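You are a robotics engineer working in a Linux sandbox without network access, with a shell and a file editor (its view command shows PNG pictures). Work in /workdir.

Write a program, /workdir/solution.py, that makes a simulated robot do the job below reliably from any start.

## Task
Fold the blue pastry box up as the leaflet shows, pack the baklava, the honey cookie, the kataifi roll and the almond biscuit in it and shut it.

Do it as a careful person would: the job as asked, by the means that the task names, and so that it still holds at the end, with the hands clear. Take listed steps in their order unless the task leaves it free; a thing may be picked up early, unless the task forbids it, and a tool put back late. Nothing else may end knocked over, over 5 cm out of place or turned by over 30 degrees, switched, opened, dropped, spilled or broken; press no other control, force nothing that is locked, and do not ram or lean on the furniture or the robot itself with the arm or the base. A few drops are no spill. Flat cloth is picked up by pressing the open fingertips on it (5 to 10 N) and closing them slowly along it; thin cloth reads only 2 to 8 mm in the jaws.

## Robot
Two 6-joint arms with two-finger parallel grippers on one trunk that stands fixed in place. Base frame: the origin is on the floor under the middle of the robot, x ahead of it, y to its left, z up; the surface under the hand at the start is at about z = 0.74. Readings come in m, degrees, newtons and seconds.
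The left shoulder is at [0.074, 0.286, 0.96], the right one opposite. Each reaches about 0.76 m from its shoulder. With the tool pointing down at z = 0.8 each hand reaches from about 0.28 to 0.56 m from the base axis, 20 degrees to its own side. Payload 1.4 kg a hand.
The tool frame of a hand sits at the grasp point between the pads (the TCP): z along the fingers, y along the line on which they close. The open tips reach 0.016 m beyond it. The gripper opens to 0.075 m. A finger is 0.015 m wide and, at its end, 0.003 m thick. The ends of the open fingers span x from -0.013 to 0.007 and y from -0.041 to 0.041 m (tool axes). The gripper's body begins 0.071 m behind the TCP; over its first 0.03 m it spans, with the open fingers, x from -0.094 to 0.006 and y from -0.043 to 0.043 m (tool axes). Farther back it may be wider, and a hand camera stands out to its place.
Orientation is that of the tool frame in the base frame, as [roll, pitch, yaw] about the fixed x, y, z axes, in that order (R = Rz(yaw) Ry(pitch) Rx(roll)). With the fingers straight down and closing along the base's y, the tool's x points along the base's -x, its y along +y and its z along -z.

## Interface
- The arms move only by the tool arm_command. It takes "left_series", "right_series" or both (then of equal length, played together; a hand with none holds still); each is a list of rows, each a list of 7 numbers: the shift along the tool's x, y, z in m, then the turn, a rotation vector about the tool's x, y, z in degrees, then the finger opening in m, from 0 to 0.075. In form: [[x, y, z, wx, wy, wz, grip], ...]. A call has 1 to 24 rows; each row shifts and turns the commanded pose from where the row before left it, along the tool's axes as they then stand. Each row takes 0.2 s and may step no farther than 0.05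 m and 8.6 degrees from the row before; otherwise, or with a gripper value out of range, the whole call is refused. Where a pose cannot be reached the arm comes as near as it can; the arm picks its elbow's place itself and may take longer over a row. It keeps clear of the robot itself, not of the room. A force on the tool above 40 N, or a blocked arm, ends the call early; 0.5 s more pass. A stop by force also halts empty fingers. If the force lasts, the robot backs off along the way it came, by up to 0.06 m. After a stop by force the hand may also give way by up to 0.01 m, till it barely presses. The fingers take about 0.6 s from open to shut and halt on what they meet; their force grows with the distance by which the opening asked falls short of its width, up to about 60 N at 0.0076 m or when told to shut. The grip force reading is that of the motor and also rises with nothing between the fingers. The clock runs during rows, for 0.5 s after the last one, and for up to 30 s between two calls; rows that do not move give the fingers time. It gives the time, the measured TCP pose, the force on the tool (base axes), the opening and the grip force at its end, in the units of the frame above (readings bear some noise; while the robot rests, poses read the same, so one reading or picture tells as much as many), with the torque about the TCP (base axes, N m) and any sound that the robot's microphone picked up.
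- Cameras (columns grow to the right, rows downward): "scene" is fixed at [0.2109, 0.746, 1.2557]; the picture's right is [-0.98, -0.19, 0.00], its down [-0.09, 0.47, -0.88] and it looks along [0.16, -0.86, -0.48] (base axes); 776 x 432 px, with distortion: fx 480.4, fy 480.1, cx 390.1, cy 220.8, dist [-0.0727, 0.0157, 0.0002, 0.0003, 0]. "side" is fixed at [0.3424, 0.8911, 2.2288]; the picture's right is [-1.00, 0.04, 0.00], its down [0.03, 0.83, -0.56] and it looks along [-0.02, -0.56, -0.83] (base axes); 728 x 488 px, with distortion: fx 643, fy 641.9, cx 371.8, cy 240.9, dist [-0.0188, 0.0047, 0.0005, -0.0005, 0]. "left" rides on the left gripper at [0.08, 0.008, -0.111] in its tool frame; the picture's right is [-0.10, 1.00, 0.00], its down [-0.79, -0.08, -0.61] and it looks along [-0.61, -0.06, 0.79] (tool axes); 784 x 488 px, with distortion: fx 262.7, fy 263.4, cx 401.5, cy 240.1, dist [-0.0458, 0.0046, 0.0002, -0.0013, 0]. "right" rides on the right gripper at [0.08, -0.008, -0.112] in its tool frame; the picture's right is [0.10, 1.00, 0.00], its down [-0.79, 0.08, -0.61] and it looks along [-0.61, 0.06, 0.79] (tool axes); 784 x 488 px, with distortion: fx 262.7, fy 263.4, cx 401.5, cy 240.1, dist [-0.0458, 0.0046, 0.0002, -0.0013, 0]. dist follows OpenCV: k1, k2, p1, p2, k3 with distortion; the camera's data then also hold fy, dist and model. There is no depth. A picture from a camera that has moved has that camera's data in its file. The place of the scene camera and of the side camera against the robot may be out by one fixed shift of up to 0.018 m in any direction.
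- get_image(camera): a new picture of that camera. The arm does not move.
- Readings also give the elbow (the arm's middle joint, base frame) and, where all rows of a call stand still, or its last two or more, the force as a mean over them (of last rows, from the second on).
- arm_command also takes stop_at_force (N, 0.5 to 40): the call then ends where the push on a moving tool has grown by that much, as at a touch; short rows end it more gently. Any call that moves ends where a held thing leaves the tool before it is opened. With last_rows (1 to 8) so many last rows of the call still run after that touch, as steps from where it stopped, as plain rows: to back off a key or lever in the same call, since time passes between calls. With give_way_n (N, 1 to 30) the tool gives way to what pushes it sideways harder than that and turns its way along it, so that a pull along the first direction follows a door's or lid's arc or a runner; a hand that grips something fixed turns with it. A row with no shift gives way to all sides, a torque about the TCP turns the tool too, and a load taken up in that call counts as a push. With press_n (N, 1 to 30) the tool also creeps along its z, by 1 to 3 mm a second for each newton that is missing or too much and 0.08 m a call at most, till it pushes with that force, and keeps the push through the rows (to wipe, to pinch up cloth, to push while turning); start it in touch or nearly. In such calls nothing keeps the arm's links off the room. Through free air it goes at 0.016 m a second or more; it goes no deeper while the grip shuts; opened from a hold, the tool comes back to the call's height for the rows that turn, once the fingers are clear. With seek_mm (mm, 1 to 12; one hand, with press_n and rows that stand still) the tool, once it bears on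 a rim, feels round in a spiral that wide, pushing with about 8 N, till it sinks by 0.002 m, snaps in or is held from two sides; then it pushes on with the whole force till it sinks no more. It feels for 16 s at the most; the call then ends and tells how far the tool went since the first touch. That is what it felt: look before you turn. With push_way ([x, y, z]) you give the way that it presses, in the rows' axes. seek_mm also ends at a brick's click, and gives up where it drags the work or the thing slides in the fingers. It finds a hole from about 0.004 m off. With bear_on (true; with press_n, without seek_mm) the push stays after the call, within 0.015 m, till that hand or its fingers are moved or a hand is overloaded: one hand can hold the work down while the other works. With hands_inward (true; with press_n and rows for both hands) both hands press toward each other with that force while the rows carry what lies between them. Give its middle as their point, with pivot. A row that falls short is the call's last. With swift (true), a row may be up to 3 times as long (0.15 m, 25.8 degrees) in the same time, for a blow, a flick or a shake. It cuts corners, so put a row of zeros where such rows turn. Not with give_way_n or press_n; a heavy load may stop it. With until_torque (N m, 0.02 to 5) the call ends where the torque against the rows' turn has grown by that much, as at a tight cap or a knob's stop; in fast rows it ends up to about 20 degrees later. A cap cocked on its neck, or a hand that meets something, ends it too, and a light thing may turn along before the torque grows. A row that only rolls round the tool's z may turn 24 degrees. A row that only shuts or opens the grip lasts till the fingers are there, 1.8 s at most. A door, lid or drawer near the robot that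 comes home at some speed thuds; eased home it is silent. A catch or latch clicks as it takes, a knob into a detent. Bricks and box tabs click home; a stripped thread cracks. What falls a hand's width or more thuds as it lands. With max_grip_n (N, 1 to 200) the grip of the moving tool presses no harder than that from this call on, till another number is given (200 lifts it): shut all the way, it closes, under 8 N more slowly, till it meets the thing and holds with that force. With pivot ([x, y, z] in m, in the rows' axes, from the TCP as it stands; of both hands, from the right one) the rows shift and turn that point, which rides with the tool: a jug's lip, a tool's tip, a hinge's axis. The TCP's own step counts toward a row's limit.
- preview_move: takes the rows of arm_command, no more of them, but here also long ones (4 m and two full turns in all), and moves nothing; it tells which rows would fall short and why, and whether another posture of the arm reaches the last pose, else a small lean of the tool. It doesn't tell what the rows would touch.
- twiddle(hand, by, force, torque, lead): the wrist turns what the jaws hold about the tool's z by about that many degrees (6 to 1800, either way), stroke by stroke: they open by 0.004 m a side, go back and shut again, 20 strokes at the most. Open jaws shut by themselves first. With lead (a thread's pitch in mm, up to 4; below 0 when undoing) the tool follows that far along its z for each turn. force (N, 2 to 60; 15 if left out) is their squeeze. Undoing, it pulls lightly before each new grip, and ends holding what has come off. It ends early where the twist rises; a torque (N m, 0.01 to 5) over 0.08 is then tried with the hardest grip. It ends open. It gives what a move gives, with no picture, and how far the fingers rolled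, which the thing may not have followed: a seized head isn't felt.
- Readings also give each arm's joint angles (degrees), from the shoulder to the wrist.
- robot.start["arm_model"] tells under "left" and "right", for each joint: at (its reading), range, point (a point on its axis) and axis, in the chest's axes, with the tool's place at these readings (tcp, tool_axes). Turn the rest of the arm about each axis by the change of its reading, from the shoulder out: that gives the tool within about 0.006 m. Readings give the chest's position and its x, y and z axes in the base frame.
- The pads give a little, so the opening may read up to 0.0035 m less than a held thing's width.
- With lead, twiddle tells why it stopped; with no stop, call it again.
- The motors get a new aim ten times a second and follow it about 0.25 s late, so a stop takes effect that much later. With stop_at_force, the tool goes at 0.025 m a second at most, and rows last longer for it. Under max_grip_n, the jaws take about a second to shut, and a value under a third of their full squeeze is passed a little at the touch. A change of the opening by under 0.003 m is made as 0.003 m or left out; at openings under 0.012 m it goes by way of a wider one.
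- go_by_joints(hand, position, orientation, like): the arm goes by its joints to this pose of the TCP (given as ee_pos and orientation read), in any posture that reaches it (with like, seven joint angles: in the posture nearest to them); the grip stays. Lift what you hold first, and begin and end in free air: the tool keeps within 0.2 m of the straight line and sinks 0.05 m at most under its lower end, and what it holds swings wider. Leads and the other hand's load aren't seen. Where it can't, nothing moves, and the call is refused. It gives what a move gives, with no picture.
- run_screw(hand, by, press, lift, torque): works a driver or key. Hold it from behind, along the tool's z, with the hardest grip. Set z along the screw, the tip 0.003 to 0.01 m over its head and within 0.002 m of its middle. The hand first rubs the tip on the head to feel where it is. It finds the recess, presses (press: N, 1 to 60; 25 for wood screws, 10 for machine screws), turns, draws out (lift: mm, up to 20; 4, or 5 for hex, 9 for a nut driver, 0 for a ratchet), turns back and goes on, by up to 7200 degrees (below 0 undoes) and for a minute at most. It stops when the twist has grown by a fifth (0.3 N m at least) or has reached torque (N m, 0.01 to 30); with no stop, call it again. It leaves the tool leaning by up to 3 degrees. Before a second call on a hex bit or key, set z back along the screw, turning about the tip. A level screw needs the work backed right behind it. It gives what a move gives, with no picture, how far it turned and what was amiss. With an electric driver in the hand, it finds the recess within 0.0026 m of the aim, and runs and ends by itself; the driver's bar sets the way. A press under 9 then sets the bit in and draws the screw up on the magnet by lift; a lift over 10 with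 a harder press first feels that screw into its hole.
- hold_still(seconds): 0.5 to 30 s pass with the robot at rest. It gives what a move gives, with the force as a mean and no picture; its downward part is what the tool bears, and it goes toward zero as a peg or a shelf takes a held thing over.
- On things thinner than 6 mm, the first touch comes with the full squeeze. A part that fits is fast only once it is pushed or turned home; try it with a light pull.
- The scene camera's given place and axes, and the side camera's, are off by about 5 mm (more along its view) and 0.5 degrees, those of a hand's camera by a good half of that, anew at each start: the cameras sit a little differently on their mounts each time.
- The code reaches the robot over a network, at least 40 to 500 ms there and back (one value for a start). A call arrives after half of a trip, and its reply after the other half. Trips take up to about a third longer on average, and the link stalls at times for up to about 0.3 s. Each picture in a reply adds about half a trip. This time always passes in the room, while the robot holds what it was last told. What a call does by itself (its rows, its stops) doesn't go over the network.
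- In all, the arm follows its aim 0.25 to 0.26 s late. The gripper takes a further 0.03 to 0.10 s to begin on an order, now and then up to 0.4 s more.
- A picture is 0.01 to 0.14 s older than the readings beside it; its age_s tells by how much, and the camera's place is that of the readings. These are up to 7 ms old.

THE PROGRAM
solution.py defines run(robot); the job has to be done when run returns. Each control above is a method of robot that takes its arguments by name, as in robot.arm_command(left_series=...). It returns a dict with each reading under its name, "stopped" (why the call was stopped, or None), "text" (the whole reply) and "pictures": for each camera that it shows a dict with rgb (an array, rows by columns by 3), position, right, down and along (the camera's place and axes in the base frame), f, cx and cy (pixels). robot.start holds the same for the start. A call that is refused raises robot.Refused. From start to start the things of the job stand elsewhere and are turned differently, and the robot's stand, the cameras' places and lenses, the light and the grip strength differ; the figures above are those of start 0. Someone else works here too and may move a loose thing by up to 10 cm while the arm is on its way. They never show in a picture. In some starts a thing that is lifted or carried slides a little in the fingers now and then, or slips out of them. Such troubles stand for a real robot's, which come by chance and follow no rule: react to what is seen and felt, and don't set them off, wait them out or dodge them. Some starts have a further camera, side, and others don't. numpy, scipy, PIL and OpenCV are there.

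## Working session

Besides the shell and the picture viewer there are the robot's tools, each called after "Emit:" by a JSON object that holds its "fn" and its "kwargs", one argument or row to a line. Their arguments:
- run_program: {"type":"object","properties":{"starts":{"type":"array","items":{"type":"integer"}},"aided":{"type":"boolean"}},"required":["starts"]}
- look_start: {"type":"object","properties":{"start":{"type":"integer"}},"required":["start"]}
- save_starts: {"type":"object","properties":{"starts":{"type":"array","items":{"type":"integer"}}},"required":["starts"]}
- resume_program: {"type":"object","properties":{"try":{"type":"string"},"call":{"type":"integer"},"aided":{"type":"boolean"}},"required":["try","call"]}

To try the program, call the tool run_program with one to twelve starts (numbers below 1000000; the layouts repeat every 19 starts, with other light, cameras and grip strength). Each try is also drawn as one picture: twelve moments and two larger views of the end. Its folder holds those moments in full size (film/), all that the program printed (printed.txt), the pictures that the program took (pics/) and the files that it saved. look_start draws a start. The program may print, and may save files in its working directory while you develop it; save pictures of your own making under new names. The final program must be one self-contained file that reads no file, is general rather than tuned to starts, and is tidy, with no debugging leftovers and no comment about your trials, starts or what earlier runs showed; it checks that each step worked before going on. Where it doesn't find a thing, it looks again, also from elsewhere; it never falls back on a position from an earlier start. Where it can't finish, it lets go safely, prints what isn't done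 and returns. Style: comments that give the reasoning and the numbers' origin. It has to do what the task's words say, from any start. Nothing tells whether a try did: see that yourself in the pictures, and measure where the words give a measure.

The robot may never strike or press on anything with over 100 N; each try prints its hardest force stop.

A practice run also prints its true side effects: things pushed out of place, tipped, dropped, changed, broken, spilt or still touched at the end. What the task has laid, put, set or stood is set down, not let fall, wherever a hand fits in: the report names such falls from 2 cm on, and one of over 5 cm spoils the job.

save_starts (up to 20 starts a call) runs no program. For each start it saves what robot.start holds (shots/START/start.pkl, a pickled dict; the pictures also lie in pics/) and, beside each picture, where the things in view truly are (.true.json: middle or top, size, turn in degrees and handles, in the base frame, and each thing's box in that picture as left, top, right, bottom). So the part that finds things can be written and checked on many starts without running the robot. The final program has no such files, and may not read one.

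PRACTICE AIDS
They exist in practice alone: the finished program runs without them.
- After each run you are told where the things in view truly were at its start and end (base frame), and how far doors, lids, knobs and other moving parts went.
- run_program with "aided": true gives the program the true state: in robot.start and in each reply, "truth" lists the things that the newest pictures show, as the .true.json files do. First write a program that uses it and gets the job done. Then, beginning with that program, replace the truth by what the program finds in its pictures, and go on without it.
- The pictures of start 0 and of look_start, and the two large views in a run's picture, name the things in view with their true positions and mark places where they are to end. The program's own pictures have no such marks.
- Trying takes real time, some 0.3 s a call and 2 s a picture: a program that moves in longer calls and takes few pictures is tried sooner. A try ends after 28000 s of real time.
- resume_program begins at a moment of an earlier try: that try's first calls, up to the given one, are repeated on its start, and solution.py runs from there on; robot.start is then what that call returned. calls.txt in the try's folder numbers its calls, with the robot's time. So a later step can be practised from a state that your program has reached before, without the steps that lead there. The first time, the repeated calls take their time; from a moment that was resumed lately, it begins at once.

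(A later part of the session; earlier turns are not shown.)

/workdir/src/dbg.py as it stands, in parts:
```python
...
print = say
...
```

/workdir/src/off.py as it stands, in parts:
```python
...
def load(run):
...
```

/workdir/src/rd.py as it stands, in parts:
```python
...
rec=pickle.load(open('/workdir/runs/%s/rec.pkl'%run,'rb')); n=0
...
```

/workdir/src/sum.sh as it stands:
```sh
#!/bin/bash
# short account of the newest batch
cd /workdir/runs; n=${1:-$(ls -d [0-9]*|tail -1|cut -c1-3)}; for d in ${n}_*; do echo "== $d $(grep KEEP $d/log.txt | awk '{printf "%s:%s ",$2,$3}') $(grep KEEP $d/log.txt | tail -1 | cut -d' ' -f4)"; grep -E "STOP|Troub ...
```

Emit:
{"fn": "run_program", "kwargs": {
  "starts": [22,24,26,27,28,29],
  "aided": true
}}

```text
start 22: the program ran to its end; ended at 718 s after 441 calls; force stops 0; side effects: none; picture: runs/093_start22/film.png
truly, at the start (base frame, m): blue pastry box middle [0.409, 0.01, 0.741], turned -125.0 degrees; baklava middle [0.655, 0.379, 0.759], turned 178.0 degrees; blue pastry box inside top [0.413, 0.008, 0.742], turned -125.0 degrees; honey cookie middle [0.647, 0.303, 0.759], turned 171.0 degrees; kataifi roll middle [0.51, -0.361, 0.759], turned 81.0 degrees; almond biscuit middle [0.434, -0.355, 0.759], turned 88.0 degrees; brass thumb nut middle [0.32, 0.535, 0.752], turned -90.0 degrees; brass thumb nut middle [0.32, 0.6, 0.752], turned -90.0 degrees; hopper lid middle [0.49, 0.505, 0.754], turned 0.0 degrees; blue pastry box right front ear middle [0.276, -0.044, 0.741], turned to -0.0 degrees (shut 90.0, open 0.0); blue pastry box right inner wall middle [0.305, -0.137, 0.741], turned to 0.0 degrees (shut 90.0, open 0.0); blue pastry box right wall top middle [0.32, -0.115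, 0.741], turned to 0.0 degrees (shut 90.0, open 0.0); blue pastry box right outer wall middle [0.336, -0.093, 0.741], turned to 0.0 degrees (shut 90.0, open 0.0); white batter hopper middle [0.515, 0.59, 0.768], turned 0.0 degrees; blue pastry box right back ear middle [0.401, -0.134, 0.741], turned to 0.0 degrees (shut 90.0, open 0.0); blue pastry box front wall middle [0.346, 0.055, 0.741], turned to 0.0 degrees (shut 90.0, open 0.0)
truly, at the end (base frame, m): blue pastry box middle [0.402, -0.003, 0.741], turned -91.0 degrees; baklava middle [0.416, 0.019, 0.756], turned -179.0 degrees; blue pastry box inside top [0.406, -0.003, 0.742], turned -91.0 degrees; honey cookie middle [0.389, 0.063, 0.756], turned 179.0 degrees; kataifi roll middle [0.417, -0.025, 0.756], turned 0.0 degrees; almond biscuit middle [0.385, -0.068, 0.756], turned 1.0 degrees; blue pastry box left wall top middle [0.403, 0.096, 0.791], turned to 89.4 degrees (shut 90.0, open 0.0); blue pastry box right wall top middle [0.401, -0.102, 0.791], turned to 89.1 degrees (shut 90.0, open 0.0); blue pastry box left front ear middle [0.372, 0.096, 0.765], turned to 89.5 degrees (shut 90.0, open 0.0); blue pastry box left outer wall middle [0.403, 0.098, 0.766], turned to 89.5 degrees (shut 90.0, open 0.0); blue pastry box left lid wing middle [0.401, 0.087, 0.771], turned to 98.2 degrees (shut 90.0, open 0.0); blue pastry box right front ear middle [0.37, -0.101, 0.765], turned to 89.5 degrees (shut 90.0, open 0.0); blue pastry box left inner wall middle [0.403, 0.093, 0.767], turned to 90.4 degrees (shut 90.0, open 0.0); blue pastry box right outer wall middle [0.401, -0.104, 0.766], turned to 89.5 degrees (shut 90.0, open 0.0); blue pastry box right lid wing middle [0.399, -0.093, 0.771], turned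 to 98.6 degrees (shut 90.0, open 0.0); blue pastry box right inner wall middle [0.401, -0.099, 0.767], turned to 90.2 degrees (shut 90.0, open 0.0)
truly, parts that move: blue pastry box right front ear turns from 90 (shut) to 0 (open) degrees: -0 at the start, -54.8 to 172 on the way, 89.5 at the end; blue pastry box right inner wall turns from 90 (shut) to 0 (open) degrees: 0 at the start, 0 to 107.7 on the way, 90.2 at the end; blue pastry box right wall top turns from 90 (shut) to 0 (open) degrees: 0 at the start, 0 to 102.6 on the way, 89.1 at the end; blue pastry box right outer wall turns from 90 (shut) to 0 (open) degrees: 0 at the start, -0.1 to 90.6 on the way, 89.5 at the end; blue pastry box right back ear turns from 90 (shut) to 0 (open) degrees: 0 at the start, 0 to 172 on the way, 89.5 at the end; blue pastry box front wall turns from 90 (shut) to 0 (open) degrees: 0 at the start, 0 to 156.3 on the way, 89 at the end; blue pastry box left front ear turns from 90 (shut) to 0 (open) degrees: -0 at the start, -54.8 to 172 on the way, 89.5 at the end; blue pastry box left outer wall turns from 90 (shut) to 0 (open) degrees: 0 at the start, -0.1 to 90.5 on the way, 89.5 at the end

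start 24: the program ran to its end; ended at 811 s after 437 calls; force stops 0; side effects: none; picture: runs/093_start24/film.png
truly, at the start (base frame, m): blue pastry box middle [0.398, -0.066, 0.741], turned -73.0 degrees; baklava middle [0.565, 0.388, 0.759], turned -102.0 degrees; blue pastry box inside top [0.402, -0.064, 0.742], turned -73.0 degrees; honey cookie middle [0.638, 0.367, 0.759], turned -109.0 degrees; kataifi roll middle [0.514, -0.342, 0.759], turned 120.0 degrees; almond biscuit middle [0.452, -0.386, 0.759], turned 127.0 degrees; brass thumb nut middle [0.32, 0.585, 0.752], turned -90.0 degrees; brass thumb nut middle [0.32, 0.65, 0.752], turned -90.0 degrees; hopper lid middle [0.49, 0.555, 0.754], turned 0.0 degrees; blue pastry box front wall middle [0.323, -0.088, 0.741], turned to 0.0 degrees (shut 90.0, open 0.0); blue pastry box right front ear middle [0.359, -0.204, 0.741], turned to -0.0 degrees (shut 90.0, open 0.0); blue pastry box right outer wall middle [0.434, -0.186, 0.741], turned to 0.0 degrees (shut 90.0, open 0.0); white batter hopper middle [0.515, 0.64, 0.768], turned 0.0 degrees; blue pastry box right wall top middle [0.442, -0.212, 0.741], turned to 0.0 degrees (shut 90.0, open 0.0); blue pastry box left front ear middle [0.289, 0.029, 0.741], turned to -0.0 degrees (shut 90.0, open 0.0); blue pastry box right inner wall middle [0.449, -0.238, 0.741], turned to 0.0 degrees (shut 90.0, open 0.0)
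truly, at the end (base frame, m): blue pastry box middle [0.42, 0.003, 0.741], turned -90.0 degrees; baklava middle [0.432, 0.023, 0.756], turned 179.0 degrees; blue pastry box inside top [0.424, 0.003, 0.742], turned -90.0 degrees; honey cookie middle [0.638, 0.367, 0.759], turned -109.0 degrees; kataifi roll middle [0.514, -0.342, 0.759], turned 120.0 degrees; almond biscuit middle [0.452, -0.386, 0.759], turned 127.0 degrees; blue pastry box right lid wing middle [0.486, -0.087, 0.847], turned to 98.8 degrees (shut 90.0, open 0.0); blue pastry box left lid wing middle [0.487, 0.093, 0.847], turned to 96.4 degrees (shut 90.0, open 0.0); blue pastry box right wall top middle [0.42, -0.096, 0.791], turned to 90.1 degrees (shut 90.0, open 0.0); blue pastry box left wall top middle [0.421, 0.102, 0.791], turned to 90.4 degrees (shut 90.0, open 0.0); blue pastry box right front ear middle [0.389, -0.096, 0.765], turned to 89.5 degrees (shut 90.0, open 0.0); blue pastry box right outer wall middle [0.42, -0.098, 0.766], turned to 89.5 degrees (shut 90.0, open 0.0); blue pastry box left front ear middle [0.39, 0.102, 0.765], turned to 89.5 degrees (shut 90.0, open 0.0); blue pastry box right inner wall middle [0.42, -0.093, 0.766], turned to 89.3 degrees (shut 90.0, open 0.0); blue pastry box left outer wall middle [0.421, 0.104, 0.766], turned to 89.5 degrees (shut 90.0, open 0.0); blue pastry box left inner wall middle [0.421, 0.099, 0.766], turned to 89.0 degrees (shut 90.0, open 0.0)
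truly, parts that move: blue pastry box front wall turns from 90 (shut) to 0 (open) degrees: 0 at the start, 0 to 151 on the way, 89.6 at the end; blue pastry box right front ear turns from 90 (shut) to 0 (open) degrees: -0 at the start, -31.9 to 172 on the way, 89.5 at the end; blue pastry box right outer wall turns from 90 (shut) to 0 (open) degrees: 0 at the start, 0 to 90.5 on the way, 89.5 at the end; blue pastry box right wall top turns from 90 (shut) to 0 (open) degrees: 0 at the start, -0.2 to 102.3 on the way, 90.1 at the end; blue pastry box left front ear turns from 90 (shut) to 0 (open) degrees: -0 at the start, -31.9 to 172 on the way, 89.5 at the end; blue pastry box right inner wall turns from 90 (shut) to 0 (open) degrees: 0 at the start, 0 to 103.4 on the way, 89.3 at the end; blue pastry box left inner wall turns from 90 (shut) to 0 (open) degrees: 0 at the start, 0 to 106.9 on the way, 89 at the end; blue pastry box left wall top turns from 90 (shut) to 0 (open) degrees: 0 at the start, 0 to 102.8 on the way, 90.4 at the end

start 26: the program ran to its end; ended at 819 s after 456 calls; force stops 0; side effects: none; picture: runs/093_start26/film.png
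truly, at the start (base frame, m): blue pastry box middle [0.431, -0.013, 0.741], turned 109.0 degrees; baklava middle [0.446, 0.33, 0.759], turned -154.0 degrees; blue pastry box inside top [0.427, -0.014, 0.742], turned 109.0 degrees; honey cookie middle [0.474, 0.259, 0.759], turned -161.0 degrees; kataifi roll middle [0.515, -0.463, 0.759], turned 64.0 degrees; almond biscuit middle [0.445, -0.435, 0.759], turned 71.0 degrees; blue pastry box right back ear middle [0.319, 0.077, 0.741], turned to 0.0 degrees (shut 90.0, open 0.0); blue pastry box right wall top middle [0.382, 0.132, 0.741], turned to 0.0 degrees (shut 90.0, open 0.0); blue pastry box right outer wall middle [0.391, 0.106, 0.741], turned to 0.0 degrees (shut 90.0, open 0.0); blue pastry box right inner wall middle [0.374, 0.158, 0.741], turned to 0.0 degrees (shut 90.0, open 0.0); blue pastry box right lid wing middle [0.246, 0.041, 0.741], turned to 0.0 degrees (shut 90.0, open 0.0); blue pastry box left lid wing middle [0.317, -0.169, 0.741], turned to 0.0 degrees (shut 90.0, open 0.0); blue pastry box left back ear middle [0.397, -0.153, 0.741], turned to 0.0 degrees (shut 90.0, open 0.0); blue pastry box back wall middle [0.357, -0.038, 0.741], turned to -0.0 degrees (shut 90.0, open 0.0); blue pastry box right front ear middle [0.465, 0.127, 0.741], turned to -0.0 degrees (shut 90.0, open 0.0); blue pastry box lid middle [0.283, -0.063, 0.741], turned to -0.0 degrees (shut 90.0, open 0.0)
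truly, at the end (base frame, m): blue pastry box middle [0.403, -0.038, 0.741], turned -89.0 degrees; baklava middle [0.421, -0.015, 0.756], turned 180.0 degrees; blue pastry box inside top [0.407, -0.038, 0.742], turned -89.0 degrees; honey cookie middle [0.388, 0.027, 0.756], turned -180.0 degrees; kataifi roll middle [0.421, -0.057, 0.756], turned -2.0 degrees; almond biscuit middle [0.387, -0.099, 0.756], turned -1.0 degrees; blue pastry box left wall top middle [0.401, 0.061, 0.791], turned to 89.9 degrees (shut 90.0, open 0.0); blue pastry box right wall top middle [0.404, -0.136, 0.791], turned to 90.0 degrees (shut 90.0, open 0.0); blue pastry box left front ear middle [0.371, 0.06, 0.765], turned to 89.9 degrees (shut 90.0, open 0.0); blue pastry box left outer wall middle [0.401, 0.063, 0.766], turned to 89.5 degrees (shut 90.0, open 0.0); blue pastry box right front ear middle [0.373, -0.137, 0.765], turned to 89.5 degrees (shut 90.0, open 0.0); blue pastry box left lid wing middle [0.4, 0.052, 0.771], turned to 98.6 degrees (shut 90.0, open 0.0); blue pastry box left inner wall middle [0.401, 0.058, 0.767], turned to 89.3 degrees (shut 90.0, open 0.0); blue pastry box right outer wall middle [0.404, -0.139, 0.766], turned to 89.5 degrees (shut 90.0, open 0.0); blue pastry box right lid wing middle [0.402, -0.128, 0.771], turned to 98.2 degrees (shut 90.0, open 0.0); blue pastry box right inner wall middle [0.404, -0.133, 0.766], turned to 89.2 degrees (shut 90.0, open 0.0)
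truly, parts that move: blue pastry box right back ear turns from 90 (shut) to 0 (open) degrees: 0 at the start, 0 to 172 on the way, 89.5 at the end; blue pastry box right wall top turns from 90 (shut) to 0 (open) degrees: 0 at the start, -0.2 to 102.7 on the way, 90 at the end; blue pastry box right outer wall turns from 90 (shut) to 0 (open) degrees: 0 at the start, -0.1 to 90.5 on the way, 89.5 at the end; blue pastry box right inner wall turns from 90 (shut) to 0 (open) degrees: 0 at the start, 0 to 107.7 on the way, 89.2 at the end; blue pastry box right lid wing turns from 90 (shut) to 0 (open) degrees: 0 at the start, -1.3 to 171 on the way, 98.2 at the end; blue pastry box left lid wing turns from 90 (shut) to 0 (open) degrees: 0 at the start, -0.1 to 172 on the way, 98.6 at the end; blue pastry box left back ear turns from 90 (shut) to 0 (open) degrees: 0 at the start, -1.4 to 172 on the way, 90.1 at the end; blue pastry box back wall turns from 90 (shut) to 0 (open) degrees: -0 at the start, -0.2 to 91.5 on the way, 91.4 at the end

start 27: the program ran to its end; ended at 416 s after 233 calls; force stops 1, the hardest at 40 N; side effects: sweet box is still touched; picture: runs/093_start27/film.png
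truly, at the start (base frame, m): blue pastry box middle [0.28, 0.101, 0.741], turned -80.0 degrees; baklava middle [0.497, 0.416, 0.759], turned 136.0 degrees; blue pastry box inside top [0.284, 0.102, 0.742], turned -80.0 degrees; honey cookie middle [0.44, 0.365, 0.759], turned 129.0 degrees; kataifi roll middle [0.445, -0.247, 0.759], turned 176.0 degrees; almond biscuit middle [0.446, -0.323, 0.759], turned -177.0 degrees; blue pastry box right front ear middle [0.226, -0.032, 0.741], turned to -0.0 degrees (shut 90.0, open 0.0); blue pastry box right wall top middle [0.308, -0.05, 0.741], turned to 0.0 degrees (shut 90.0, open 0.0); blue pastry box right outer wall middle [0.303, -0.023, 0.741], turned to 0.0 degrees (shut 90.0, open 0.0); blue pastry box right inner wall middle [0.313, -0.076, 0.741], turned to 0.0 degrees (shut 90.0, open 0.0); brass thumb nut middle [0.22, 0.635, 0.752], turned -90.0 degrees; blue pastry box right back ear middle [0.378, -0.004, 0.741], turned to 0.0 degrees (shut 90.0, open 0.0); blue pastry box front wall middle [0.203, 0.087, 0.741], turned to 0.0 degrees (shut 90.0, open 0.0); hopper lid middle [0.39, 0.605, 0.754], turned 0.0 degrees; brass thumb nut middle [0.22, 0.7, 0.752], turned -90.0 degrees; blue pastry box back wall middle [0.357, 0.115, 0.741], turned to -0.0 degrees (shut 90.0, open 0.0)
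truly, at the end (base frame, m): blue pastry box middle [0.386, 0.034, 0.741], turned -91.0 degrees; baklava middle [0.497, 0.416, 0.759], turned 136.0 degrees; blue pastry box inside top [0.39, 0.034, 0.742], turned -91.0 degrees; honey cookie middle [0.44, 0.365, 0.759], turned 129.0 degrees; kataifi roll middle [0.445, -0.247, 0.759], turned 176.0 degrees; almond biscuit middle [0.446, -0.323, 0.759], turned -177.0 degrees; blue pastry box right outer wall middle [0.384, -0.067, 0.766], turned to 89.5 degrees (shut 90.0, open 0.0); blue pastry box right inner wall middle [0.384, -0.062, 0.767], turned to 92.8 degrees (shut 90.0, open 0.0); blue pastry box right front ear middle [0.353, -0.064, 0.765], turned to 89.5 degrees (shut 90.0, open 0.0); blue pastry box left back ear middle [0.418, 0.131, 0.764], turned to 90.7 degrees (shut 90.0, open 0.0); blue pastry box left outer wall middle [0.388, 0.16, 0.741], turned to 0.0 degrees (shut 90.0, open 0.0); blue pastry box right wall top middle [0.384, -0.065, 0.791], turned to 87.7 degrees (shut 90.0, open 0.0); blue pastry box left front ear middle [0.357, 0.133, 0.765], turned to 90.9 degrees (shut 90.0, open 0.0); blue pastry box right back ear middle [0.414, -0.065, 0.764], turned to 89.5 degrees (shut 90.0, open 0.0); blue pastry box left wall top middle [0.389, 0.187, 0.741], turned to 0.7 degrees (shut 90.0, open 0.0); blue pastry box left inner wall middle [0.389, 0.214, 0.741], turned to 0.0 degrees (shut 90.0, open 0.0)
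truly, parts that move: blue pastry box right front ear turns from 90 (shut) to 0 (open) degrees: -0 at the start, -29.1 to 172 on the way, 89.5 at the end; blue pastry box right wall top turns from 90 (shut) to 0 (open) degrees: 0 at the start, -0.2 to 102.1 on the way, 87.7 at the end; blue pastry box right outer wall turns from 90 (shut) to 0 (open) degrees: 0 at the start, -0.1 to 90.5 on the way, 89.5 at the end; blue pastry box right inner wall turns from 90 (shut) to 0 (open) degrees: 0 at the start, 0 to 106.9 on the way, 92.8 at the end; blue pastry box right back ear turns from 90 (shut) to 0 (open) degrees: 0 at the start, 0 to 172 on the way, 89.5 at the end; blue pastry box front wall turns from 90 (shut) to 0 (open) degrees: 0 at the start, 0 to 150.4 on the way, 88.5 at the end; blue pastry box back wall turns from 90 (shut) to 0 (open) degrees: -0 at the start, -0 to 90.5 on the way, 90.5 at the end; blue pastry box left back ear turns from 90 (shut) to 0 (open) degrees: 0 at the start, 0 to 172 on the way, 90.7 at the end

start 28: the program ran to its end; ended at 645 s after 413 calls; force stops 0; side effects: none; picture: runs/093_start28/film.png
truly, at the start (base frame, m): blue pastry box middle [0.332, 0.025, 0.741], turned -108.0 degrees; baklava middle [0.379, 0.373, 0.759], turned -178.0 degrees; blue pastry box inside top [0.336, 0.023, 0.742], turned -108.0 degrees; honey cookie middle [0.376, 0.297, 0.759], turned 175.0 degrees; kataifi roll middle [0.43, -0.353, 0.759], turned 114.0 degrees; almond biscuit middle [0.363, -0.39, 0.759], turned 121.0 degrees; blue pastry box left front ear middle [0.298, 0.164, 0.741], turned to -0.0 degrees (shut 90.0, open 0.0); blue pastry box left outer wall middle [0.372, 0.144, 0.741],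 turned to 0.0 degrees (shut 90.0, open 0.0); blue pastry box left wall top middle [0.381, 0.17, 0.741], turned to 0.0 degrees (shut 90.0, open 0.0); blue pastry box front wall middle [0.258, 0.049, 0.741], turned to 0.0 degrees (shut 90.0, open 0.0); blue pastry box left inner wall middle [0.39, 0.196, 0.741], turned to 0.0 degrees (shut 90.0, open 0.0); blue pastry box left back ear middle [0.444, 0.116, 0.741], turned to 0.0 degrees (shut 90.0, open 0.0); blue pastry box right wall top middle [0.284, -0.121, 0.741], turned to 0.0 degrees (shut 90.0, open 0.0); blue pastry box right inner wall middle [0.275, -0.146, 0.741], turned to 0.0 degrees (shut 90.0, open 0.0); blue pastry box right outer wall middle [0.292, -0.095, 0.741], turned to 0.0 degrees (shut 90.0, open 0.0); blue pastry box right back ear middle [0.367, -0.115, 0.741], turned to 0.0 degrees (shut 90.0, open 0.0)
truly, at the end (base frame, m): blue pastry box middle [0.406, -0.052, 0.741], turned -91.0 degrees; baklava middle [0.426, -0.03, 0.756], turned 179.0 degrees; blue pastry box inside top [0.41, -0.052, 0.742], turned -91.0 degrees; honey cookie middle [0.395, 0.012, 0.756], turned -180.0 degrees; kataifi roll middle [0.423, -0.074, 0.756], turned 178.0 degrees; almond biscuit middle [0.385, -0.115, 0.756], turned 179.0 degrees; blue pastry box left wall top middle [0.407, 0.046, 0.791], turned to 95.5 degrees (shut 90.0, open 0.0); blue pastry box right wall top middle [0.404, -0.151, 0.791], turned to 88.7 degrees (shut 90.0, open 0.0); blue pastry box left front ear middle [0.377, 0.047, 0.765], turned to 89.5 degrees (shut 90.0, open 0.0); blue pastry box left outer wall middle [0.407, 0.049, 0.766], turned to 89.5 degrees (shut 90.0, open 0.0); blue pastry box right front ear middle [0.373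, -0.15, 0.765], turned to 89.5 degrees (shut 90.0, open 0.0); blue pastry box left lid wing middle [0.406, 0.038, 0.771], turned to 97.0 degrees (shut 90.0, open 0.0); blue pastry box right outer wall middle [0.404, -0.153, 0.766], turned to 89.5 degrees (shut 90.0, open 0.0); blue pastry box left inner wall middle [0.407, 0.044, 0.766], turned to 84.2 degrees (shut 90.0, open 0.0); blue pastry box right lid wing middle [0.403, -0.142, 0.771], turned to 97.6 degrees (shut 90.0, open 0.0); blue pastry box right inner wall middle [0.404, -0.148, 0.767], turned to 90.5 degrees (shut 90.0, open 0.0)
truly, parts that move: blue pastry box left front ear turns from 90 (shut) to 0 (open) degrees: -0 at the start, -42.6 to 172 on the way, 89.5 at the end; blue pastry box left outer wall turns from 90 (shut) to 0 (open) degrees: 0 at the start, 0 to 90.5 on the way, 89.5 at the end; blue pastry box left wall top turns from 90 (shut) to 0 (open) degrees: 0 at the start, -0.3 to 102.8 on the way, 95.5 at the end; blue pastry box front wall turns from 90 (shut) to 0 (open) degrees: 0 at the start, 0 to 153.4 on the way, 89 at the end; blue pastry box left inner wall turns from 90 (shut) to 0 (open) degrees: 0 at the start, 0 to 107.7 on the way, 84.2 at the end; blue pastry box left back ear turns from 90 (shut) to 0 (open) degrees: 0 at the start, -1.5 to 172 on the way, 89.9 at the end; blue pastry box right wall top turns from 90 (shut) to 0 (open) degrees: 0 at the start, -0.1 to 102.1 on the way, 88.7 at the end; blue pastry box right inner wall turns from 90 (shut) to 0 (open) degrees: 0 at the start, 0 to 106.1 on the way, 90.5 at the end

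start 29: the program ran to its end; ended at 717 s after 413 calls; force stops 0; side effects: none; picture: runs/093_start29/film.png
truly, at the start (base frame, m): blue pastry box middle [0.402, -0.079, 0.741], turned -103.0 degrees; baklava middle [0.374, 0.339, 0.759], turned -45.0 degrees; blue pastry box inside top [0.406, -0.08, 0.742], turned -103.0 degrees; honey cookie middle [0.432, 0.389, 0.759], turned -52.0 degrees; kataifi roll middle [0.513, -0.35, 0.759], turned -148.0 degrees; almond biscuit middle [0.559, -0.41, 0.759], turned -141.0 degrees; blue pastry box right front ear middle [0.299, -0.18, 0.741], turned to -0.0 degrees (shut 90.0, open 0.0); blue pastry box right outer wall middle [0.373, -0.202, 0.741], turned to 0.0 degrees (shut 90.0, open 0.0); blue pastry box right wall top middle [0.367, -0.229, 0.741], turned to 0.0 degrees (shut 90.0, open 0.0); blue pastry box left front ear middle [0.354, 0.057, 0.741], turned to -0.0 degrees (shut 90.0, open 0.0); blue pastry box front wall middle [0.325, -0.062, 0.741], turned to 0.0 degrees (shut 90.0, open 0.0); blue pastry box right inner wall middle [0.361, -0.255, 0.741], turned to 0.0 degrees (shut 90.0, open 0.0); blue pastry box right back ear middle [0.449, -0.215, 0.741], turned to 0.0 degrees (shut 90.0, open 0.0); blue pastry box left wall top middle [0.436, 0.07, 0.741], turned to 0.0 degrees (shut 90.0, open 0.0); blue pastry box left outer wall middle [0.43, 0.044, 0.741], turned to 0.0 degrees (shut 90.0, open 0.0); blue pastry box left inner wall middle [0.442, 0.096, 0.741], turned to 0.0 degrees (shut 90.0, open 0.0)
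truly, at the end (base frame, m): blue pastry box middle [0.41, -0.005, 0.741], turned -88.0 degrees; baklava middle [0.431, 0.021, 0.756], turned 1.0 degrees; blue pastry box inside top [0.414, -0.005, 0.742], turned -88.0 degrees; honey cookie middle [0.394, 0.059, 0.756], turned 2.0 degrees; kataifi roll middle [0.426, -0.027, 0.756], turned -178.0 degrees; almond biscuit middle [0.395, -0.07, 0.756], turned -179.0 degrees; blue pastry box right wall top middle [0.413, -0.104, 0.791], turned to 88.2 degrees (shut 90.0, open 0.0); blue pastry box left wall top middle [0.406, 0.094, 0.791], turned to 89.0 degrees (shut 90.0, open 0.0); blue pastry box right front ear middle [0.382, -0.104, 0.765], turned to 89.5 degrees (shut 90.0, open 0.0); blue pastry box left front ear middle [0.376, 0.093, 0.765], turned to 89.5 degrees (shut 90.0, open 0.0); blue pastry box right outer wall middle [0.413, -0.106, 0.766], turned to 89.5 degrees (shut 90.0, open 0.0); blue pastry box left outer wall middle [0.406, 0.096, 0.766], turned to 89.5 degrees (shut 90.0, open 0.0); blue pastry box right lid wing middle [0.411, -0.096, 0.771], turned to 94.8 degrees (shut 90.0, open 0.0); blue pastry box left lid wing middle [0.405, 0.085, 0.771], turned to 98.7 degrees (shut 90.0, open 0.0); blue pastry box right inner wall middle [0.413, -0.101, 0.767], turned to 90.9 degrees (shut 90.0, open 0.0); blue pastry box left inner wall middle [0.406, 0.091, 0.767], turned to 90.2 degrees (shut 90.0, open 0.0)
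truly, parts that move: blue pastry box right front ear turns from 90 (shut) to 0 (open) degrees: -0 at the start, -33.2 to 172 on the way, 89.5 at the end; blue pastry box right outer wall turns from 90 (shut) to 0 (open) degrees: 0 at the start, 0 to 90.5 on the way, 89.5 at the end; blue pastry box right wall top turns from 90 (shut) to 0 (open) degrees: 0 at the start, -0.2 to 101.4 on the way, 88.2 at the end; blue pastry box left front ear turns from 90 (shut) to 0 (open) degrees: -0 at the start, -33.2 to 172 on the way, 89.5 at the end; blue pastry box front wall turns from 90 (shut) to 0 (open) degrees: 0 at the start, 0 to 151.3 on the way, 89.2 at the end; blue pastry box right inner wall turns from 90 (shut) to 0 (open) degrees: 0 at the start, 0 to 107.5 on the way, 90.9 at the end; blue pastry box right back ear turns from 90 (shut) to 0 (open) degrees: 0 at the start, 0 to 172 on the way, 89.5 at the end; blue pastry box left wall top turns from 90 (shut) to 0 (open) degrees: 0 at the start, -0.4 to 102.3 on the way, 89 at the end
```

```bash
cd /workdir/src && ./sum.sh 093 12; tail -32 ../runs/093_start24/log.txt | cut -c1-200; echo; tail -30 ../runs/093_start27/log.txt | cut -c1-200
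```

```text
== 093_start22 0:59 1:94 2:128 3:160 4:192 5:227 6:256 7:276 8:296 9:314 10:355 11:377 12:399 13:421 14:441  t=717
 NOFIT4 26 m643/116 at [390, 0] 0.0 err [-3, -14] 5.5  
 NOFIT4 26 m644/116 at [390, 0] 0.0 err [-3, -14] 5.5  
 NOFIT4 26 m605/108 at [390, 0] 0.0 err [-3, -14] 5.5  
 NOFIT4 26 m579/109 at [390, 0] 0.0 err [-3, -14] 5.5  
 NOFIT2 115 m256/53 at [391, 1] -0.0 err [-2, 0] -0.8  fr117/122
 NOFIT2 115 m257/51 at [391, 1] -0.0 err [-2, 0] -0.8  
== 093_start24 0:51 1:86 2:120 3:153 4:185 5:220 6:249 7:269 8:289 9:307 10:329  t=628
Trouble: the left arm cannot reach
Trouble: the left arm cannot reach
Trouble: the left arm cannot reach
Trouble: the left arm cannot reach
Trouble: the left arm cannot reach
    raise Trouble('it did not take in five tries')
<run_path>.Trouble: it did not take in five tries
== 093_start26 0:86 1:121 2:155 3:187 4:220 5:255 6:284 7:304 8:324 9:342 10:363 11:384 12:415 13:436 14:456  t=818
== 093_start27 0:52 1:87 2:131 3:173 4:205  t=364
  STOP 233 stopped in row 1 (left hand): the force on the tool passed its limit at 40 N (the readings are from after the 
    raise Trouble('a move was stopped')
<run_path>.Trouble: a move was stopped
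== 093_start28 0:51 1:86 2:120 3:152 4:185 5:220 6:249 7:269 8:289 9:307 10:329 11:350 12:372 13:393 14:413  t=645
== 093_start29 0:52 1:87 2:121 3:153 4:186 5:221 6:250 7:270 8:290 9:308 10:329 11:351 12:372 13:393 14:413  t=716
 look4 361 m783/4 at [417, -1] -1.0 err [0, 0] 0.0  
 find3 368 hon [-2, -1] -3 c0.95
 plan [639, 360] yaw 66 tool 66 pitch 28 gap 56 haz 0.00
 find1 371 
Trouble: the left arm cannot reach
 look4 380 m800/4 at [417, -1] -1.1 err [0, -1] -0.1  
 find3 387 hon [-1, -1] -1 c0.94
 plan [639, 359] yaw 69 tool 69 pitch 28 gap 56 haz 0.00
 find1 390 
Trouble: the left arm cannot reach
 look4 399 m786/3 at [417, -1] -1.1 err [0, -1] -0.1  
 find3 406 hon [-1, -1] -2 c0.94
 plan [640, 359] yaw 68 tool 68 pitch 28 gap 56 haz 0.00
 find1 409 hon [-19, -10] -4 c0.84
Trouble: the left arm cannot reach
 look4 418 m794/2 at [417, -1] -1.1 err [0, -1] -0.1  
 find3 425 hon [-1, -2] -3 c0.94
 plan [639, 359] yaw 67 tool 67 pitch 28 gap 56 haz 0.00
 find1 428 
Trouble: the left arm cannot reach
 look4 437 m764/4 at [417, -1] -1.0 err [0, -1] 0.1  
back (most recent call last):
  File "solution.py", line 1954, in run
    go(b,int(FROM[1]) if FROM else 0,LAST_STEP)
    ~~^^^^^^^^^^^^^^^^^^^^^^^^^^^^^^^^^^^^^^^^^
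  File "solution.py", line 1947, in go
    if first<=i<=last: keep(b,str(i)); say('#',step.name); b.attempt(step)
                                                           ~~~~~~~~~^^^^^^
  File "solution.py", line 1520, in attempt
    raise Trouble('it did not take in five tries')
<run_path>.Trouble: it did not take in five tries


# fold in the right ears
 slid 5 to [390, 30] 0.0 goal [390, 30, 0]
 look4 141 m742/14 at [393, 30] -0.1 err [1, 0] -0.1  
 look2 146 m268/9 at [392, 31] -0.4 err [0, 0] -0.4  
 look2 152 m216/6 at [392, 31] -0.2 err [0, 1] -0.2  fr87/72 rfe95
 look4 173 m799/12 at [393, 29] -0.6 err [1, 0] 0.1  rbe90/90
KEEP 3 173 t=296
# fold in the left ears
 look2 178 m250/11 at [392, 29] -0.3 err [1, 0] 0.4  
 look2 184 m200/13 at [392, 29] -0.5 err [1, 0] 0.1  fr88/71 lfe95
 look4 205 m822/11 at [393, 30] -0.3 err [0, 0] 0.2  lbe90/90
KEEP 4 205 t=364
# lock the right end
 look2 209 m249/18 at [393, 30] -0.1 err [1, 0] 0.1  
 look2 216 m333/11 at [393, 30] -0.7 err [0, 0] -0.0  ba90/90
 look2 225 m267/8 at [394, 32] -1.1 err [2, 0] 0.0  ro47 rt6/19 ri17/1
   230 ['heard: click, click']
  STOP 233 stopped in row 1 (left hand): the force on the tool passed its limit at 40 N (the readings are from after the 
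^^^^^^^^
                          gap=max(hand.arm.way.gap, gap), rows=2) for hand in self.hands.values()],
                          ^^^^^^^^^^^^^^^^^^^^^^^^^^^^^^^^^^^^^^^^^^^^^^^^^^^^^^^^^^^^^^^^^^^^^^^^^
              max_grip_n=200)
              ^^^^^^^^^^^^^^^
  File "solution.py", line 955, in move
    self.rig.move(*ways, **options)
    ~~~~~~~~~~~~~^^^^^^^^^^^^^^^^^^
  File "solution.py", line 358, in move
    raise Trouble('a move was stopped')
<run_path>.Trouble: a move was stopped
```

```bash
cd /workdir/src && grep -A28 "KEEP 9" ../runs/093_start24/log.txt | cut -c1-180; cat rd.py; python3 rd.py 093_start27 226 233; python3 - <<'E'
import pickle
r=pickle.load(open('/workdir/runs/093_start27/rec.pkl','rb'))
r=[x for x in r if x[0] not in('fit','restore')]
print(r[233][1]['text'][:900])
E
```

```text
KEEP 9 307 t=592
# pack the baklava
 plan [570, 383] yaw 68 tool 68 pitch 28 gap 56 haz 0.00
 find1 310 bak [3, 6] -1 c0.55
 find1 320 bak [0, -1] -1 c0.95
 in box baklava [-20, 12, 16] -1 0
 look4 329 m770/5 at [416, -1] -1.0 err [-1, -1] 0.0  
KEEP 10 329 t=628
# pack the honey cookie
 plan [638, 359] yaw 58 tool 58 pitch 28 gap 56 haz 0.00
 find1 332 
 find3 339 ?[688, 363] 72 c0.19 | ?[504, 427] 118 c0.11
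 plan [504, 427] yaw -61 tool 119 pitch 28 gap 56 haz 0.00
 find1 342 
 find3 349 hon [-2, 0] 0 c0.49
 plan [638, 360] yaw 70 tool 70 pitch 28 gap 56 haz 0.02
 find1 352 
Trouble: the left arm cannot reach
 look4 361 m783/4 at [417, -1] -1.0 err [0, 0] 0.0  
 find3 368 hon [-2, -1] -3 c0.95
 plan [639, 360] yaw 66 tool 66 pitch 28 gap 56 haz 0.00
 find1 371 
Trouble: the left arm cannot reach
 look4 380 m800/4 at [417, -1] -1.1 err [0, -1] -0.1  
 find3 387 hon [-1, -1] -1 c0.94
 plan [639, 359] yaw 69 tool 69 pitch 28 gap 56 haz 0.00
 find1 390 
Trouble: the left arm cannot reach
 look4 399 m786/3 at [417, -1] -1.1 err [0, -1] -0.1  
import pickle,sys,numpy as np
run,a,b=sys.argv[1],int(sys.argv[2]),int(sys.argv[3])
rec=pickle.load(open('/workdir/runs/%s/rec.pkl'%run,'rb')); n=0
for name,r in rec:
    if name=='restore': n=r['n']
    if name in('fit','restore','start'): continue
    n+=1
    if a<=n<=b and name!='get_image':
        print(n,name[:4],'%.0f'%r['clock'],*['| %s %s F%s g%.1f'%(np.round(np.array(r[h+'_ee_pos'])*1e3).astype(int).tolist(),np.round(r[h+'_orientation']).astype(int).tolist(),np.round(r[h+'_contact_force']).astype(int).tolist(),r[h+'_gripper_width']*1e3) for h in('right','left')],*[l[:200] for l in r['text'].split('\n') if 'reach' in l])
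226 arm_ 398 | [374, -151, 806] [138, 22, 158] F[1, -1, 2] g9.4 | [391, 132, 754] [178, 38, 177] F[-4, 0, 11] g0.9
227 arm_ 400 | [375, -72, 790] [144, 24, 160] F[-2, -3, 2] g52.4 | [391, 132, 754] [178, 38, 177] F[-2, 1, 11] g0.9
228 arm_ 403 | [378, -65, 768] [-178, 31, -180] F[0, 0, 3] g20.7 | [391, 133, 754] [177, 38, 177] F[-3, 2, 12] g0.9
229 arm_ 409 | [378, -71, 769] [-179, 31, 180] F[1, 1, 2] g6.0 | [391, 133, 754] [177, 38, 177] F[-2, 1, 12] g1.2
230 arm_ 412 | [378, -72, 766] [-178, 31, -180] F[-5, -2, 23] g6.2 | [392, 133, 754] [177, 38, 177] F[0, 1, 10] g1.2
231 arm_ 414 | [374, -76, 755] [-177, 30, -179] F[0, 0, 3] g20.0 | [392, 133, 754] [177, 38, 177] F[-3, 2, 13] g1.2
232 arm_ 415 | [374, -76, 755] [-177, 30, -179] F[0, -1, 4] g20.0 | [393, 132, 755] [177, 39, 177] F[-1, 2, 4] g1.2
233 arm_ 416 | [375, -76, 755] [-177, 30, -179] F[1, 0, 2] g20.0 | [394, 133, 756] [177, 39, 177] F[0, 0, -1] g10.1
clock: 415.9
left_ee_pos: [0.3935, 0.1329, 0.7559]
left_orientation: [177.1, 39.3, 177.2]
left_contact_force: [-0.1, -0.2, -0.7]
left_ft_torque: [0.0, -0.01, -0.02]
left_gripper_width: 0.0101
left_gripper_force: 0.2
left_joint angles: [33.3, 28.5, 0.0, 135.2, -17.6, 111.4, 24.9]
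left_elbow: [0.1821, 0.2201, 1.1922]
right_ee_pos: [0.3746, -0.0758, 0.7551]
right_orientation: [-176.6, 30.2, -178.7]
right_contact_force: [0.8, 0.4, 1.6]
right_ft_torque: [0.03, 0.04, 0.03]
right_gripper_width: 0.02
right_gripper_force: 0.0
right_joint angles: [40.9, 33.1, 0.0, 120.2, 4.6, 111.5, 36.3]
right_elbow: [0.184, -0.1921, 1.181]
left joints allow a turn about the tool's z of: [150.0, -90.0]
right joints allow a turn about the tool's z of: [80.0, -160.0]
chest position: [-0.0, 0.0, 0.9599]
chest axes: [[1.0, 0.0, 0.0], [0.0, 1.0, 0.0], [0.0, 0.0, 1.0]]
stops so far: 1, the hardest at 40 N
stopped in ro
```

View /workdir/runs/093_start24/film.png

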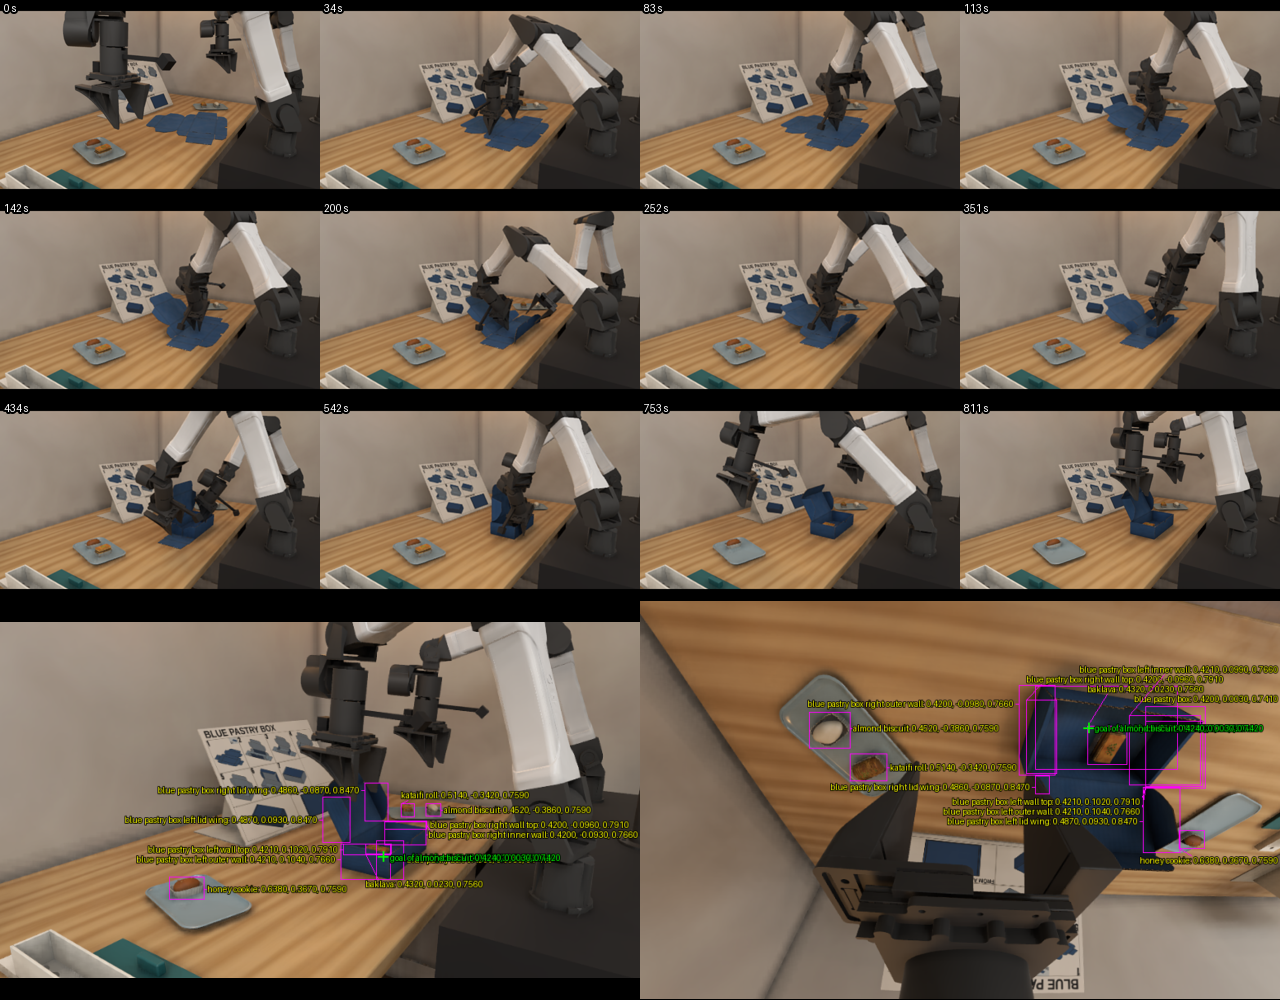

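```bash
cd /workdir/src && cat pic.py; python3 rd.py 093_start24 329 353; python3 pic.py 093_start24 332 335 337 339 352 371; python3 - <<'E'
import pickle
r=pickle.load(open('/workdir/runs/093_start27/rec.pkl','rb'))
r=[x for x in r if x[0] not in('fit','restore')]
print(r[233][1]['stopped'])
E
```

```text
"""pic.py run call... -> the pictures of these calls"""
import pickle,sys,glob,numpy as np
from PIL import Image
d='/workdir/runs/'+sys.argv[1]; rec=[r for r in pickle.load(open(d+'/rec.pkl','rb'))]; n=0; calls={}
fs={c:[f for f in sorted(glob.glob(d+'/pics/*_%s.png'%c)) if '/000_' not in f] for c in('left','right','scene')}
for c in fs: k=sum(1 for name,r in rec if name=='get_image' and c in r['pictures']); fs[c]=fs[c][len(fs[c])-k:]
for name,r in rec:
    if name=='restore': n=r['n']
    if name in('fit','restore','start'): continue
    n+=1
    if name=='get_image': calls[n]=fs[list(r['pictures'])[0]].pop(0)
ims=[np.array(Image.open(calls[min(calls,key=lambda c:abs(c-int(a)))]).convert('RGB').resize((588,366))) for a in sys.argv[2:]]
ims+=[ims[0]*0]*(len(ims)%2); Image.fromarray(np.vstack([np.hstack(ims[i:i+2]) for i in range(0,len(ims),2)])).save('/workdir/v/a.png')
330 arm_ 631 | [384, -183, 940] [180, 8, -179] F[2, 0, 1] g75.0 | [404, 198, 873] [179, 23, 179] F[3, 0, 1] g55.9
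331 arm_ 635 | [384, -183, 940] [180, 8, -179] F[2, 0, 1] g75.0 | [629, 363, 803] [179, 28, -124] F[-1, 0, 0] g55.9
333 arm_ 638 | [384, -183, 940] [180, 8, -179] F[2, 0, 0] g75.0 | [635, 366, 905] [-175, 32, -121] F[-2, -1, 0] g55.9
334 arm_ 639 | [384, -183, 940] [180, 8, -179] F[2, 1, 2] g75.0 | [559, 368, 927] [179, 19, -150] F[5, 1, 0] g75.0
336 arm_ 642 | [384, -183, 940] [180, 8, -179] F[2, 1, 1] g75.0 | [555, 368, 925] [-179, 18, 166] F[-3, -1, 0] g75.0
338 arm_ 645 | [384, -183, 940] [180, 8, -179] F[1, 0, 0] g75.0 | [496, 366, 924] [-178, 24, 116] F[3, 1, 1] g75.0
340 arm_ 649 | [383, -183, 940] [180, 8, -179] F[2, 0, 0] g75.0 | [403, 199, 873] [179, 23, 179] F[3, -1, 0] g55.1
341 arm_ 653 | [383, -183, 940] [180, 8, -179] F[3, 1, 1] g75.0 | [504, 428, 809] [177, 29, -63] F[4, 0, 0] g55.1
343 arm_ 656 | [383, -183, 940] [180, 8, -179] F[2, 0, 1] g75.0 | [503, 429, 896] [-178, 27, -62] F[6, 1, 1] g55.1
344 arm_ 659 | [383, -183, 940] [180, 8, -179] F[2, 1, 0] g75.0 | [302, 429, 923] [179, 23, -150] F[1, -1, 0] g72.9
346 arm_ 662 | [383, -183, 940] [180, 8, -179] F[2, 0, 0] g75.0 | [460, 432, 926] [-179, 6, 165] F[-6, -2, -2] g72.9
348 arm_ 664 | [383, -183, 940] [-180, 8, -179] F[2, 0, 0] g75.0 | [464, 429, 925] [-177, 8, 115] F[3, 1, 1] g72.9
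350 arm_ 669 | [383, -183, 940] [-180, 8, -179] F[2, 1, 0] g75.0 | [403, 197, 874] [179, 23, 179] F[3, 0, 0] g55.3
351 arm_ 674 | [383, -183, 940] [-180, 8, -179] F[1, 1, 1] g75.0 | [627, 362, 792] [-178, 29, -111] F[3, -1, -2] g55.3
353 arm_ 676 | [383, -183, 940] [-180, 8, -179] F[2, 0, 0] g75.0 | [633, 365, 799] [-177, 30, -109] F[-1, 0, -1] g55.3
stopped in row 1 (left hand): the force on the tool passed its limit at 40 N (the readings are from after the stop); the commanded pose is now the measured one
```

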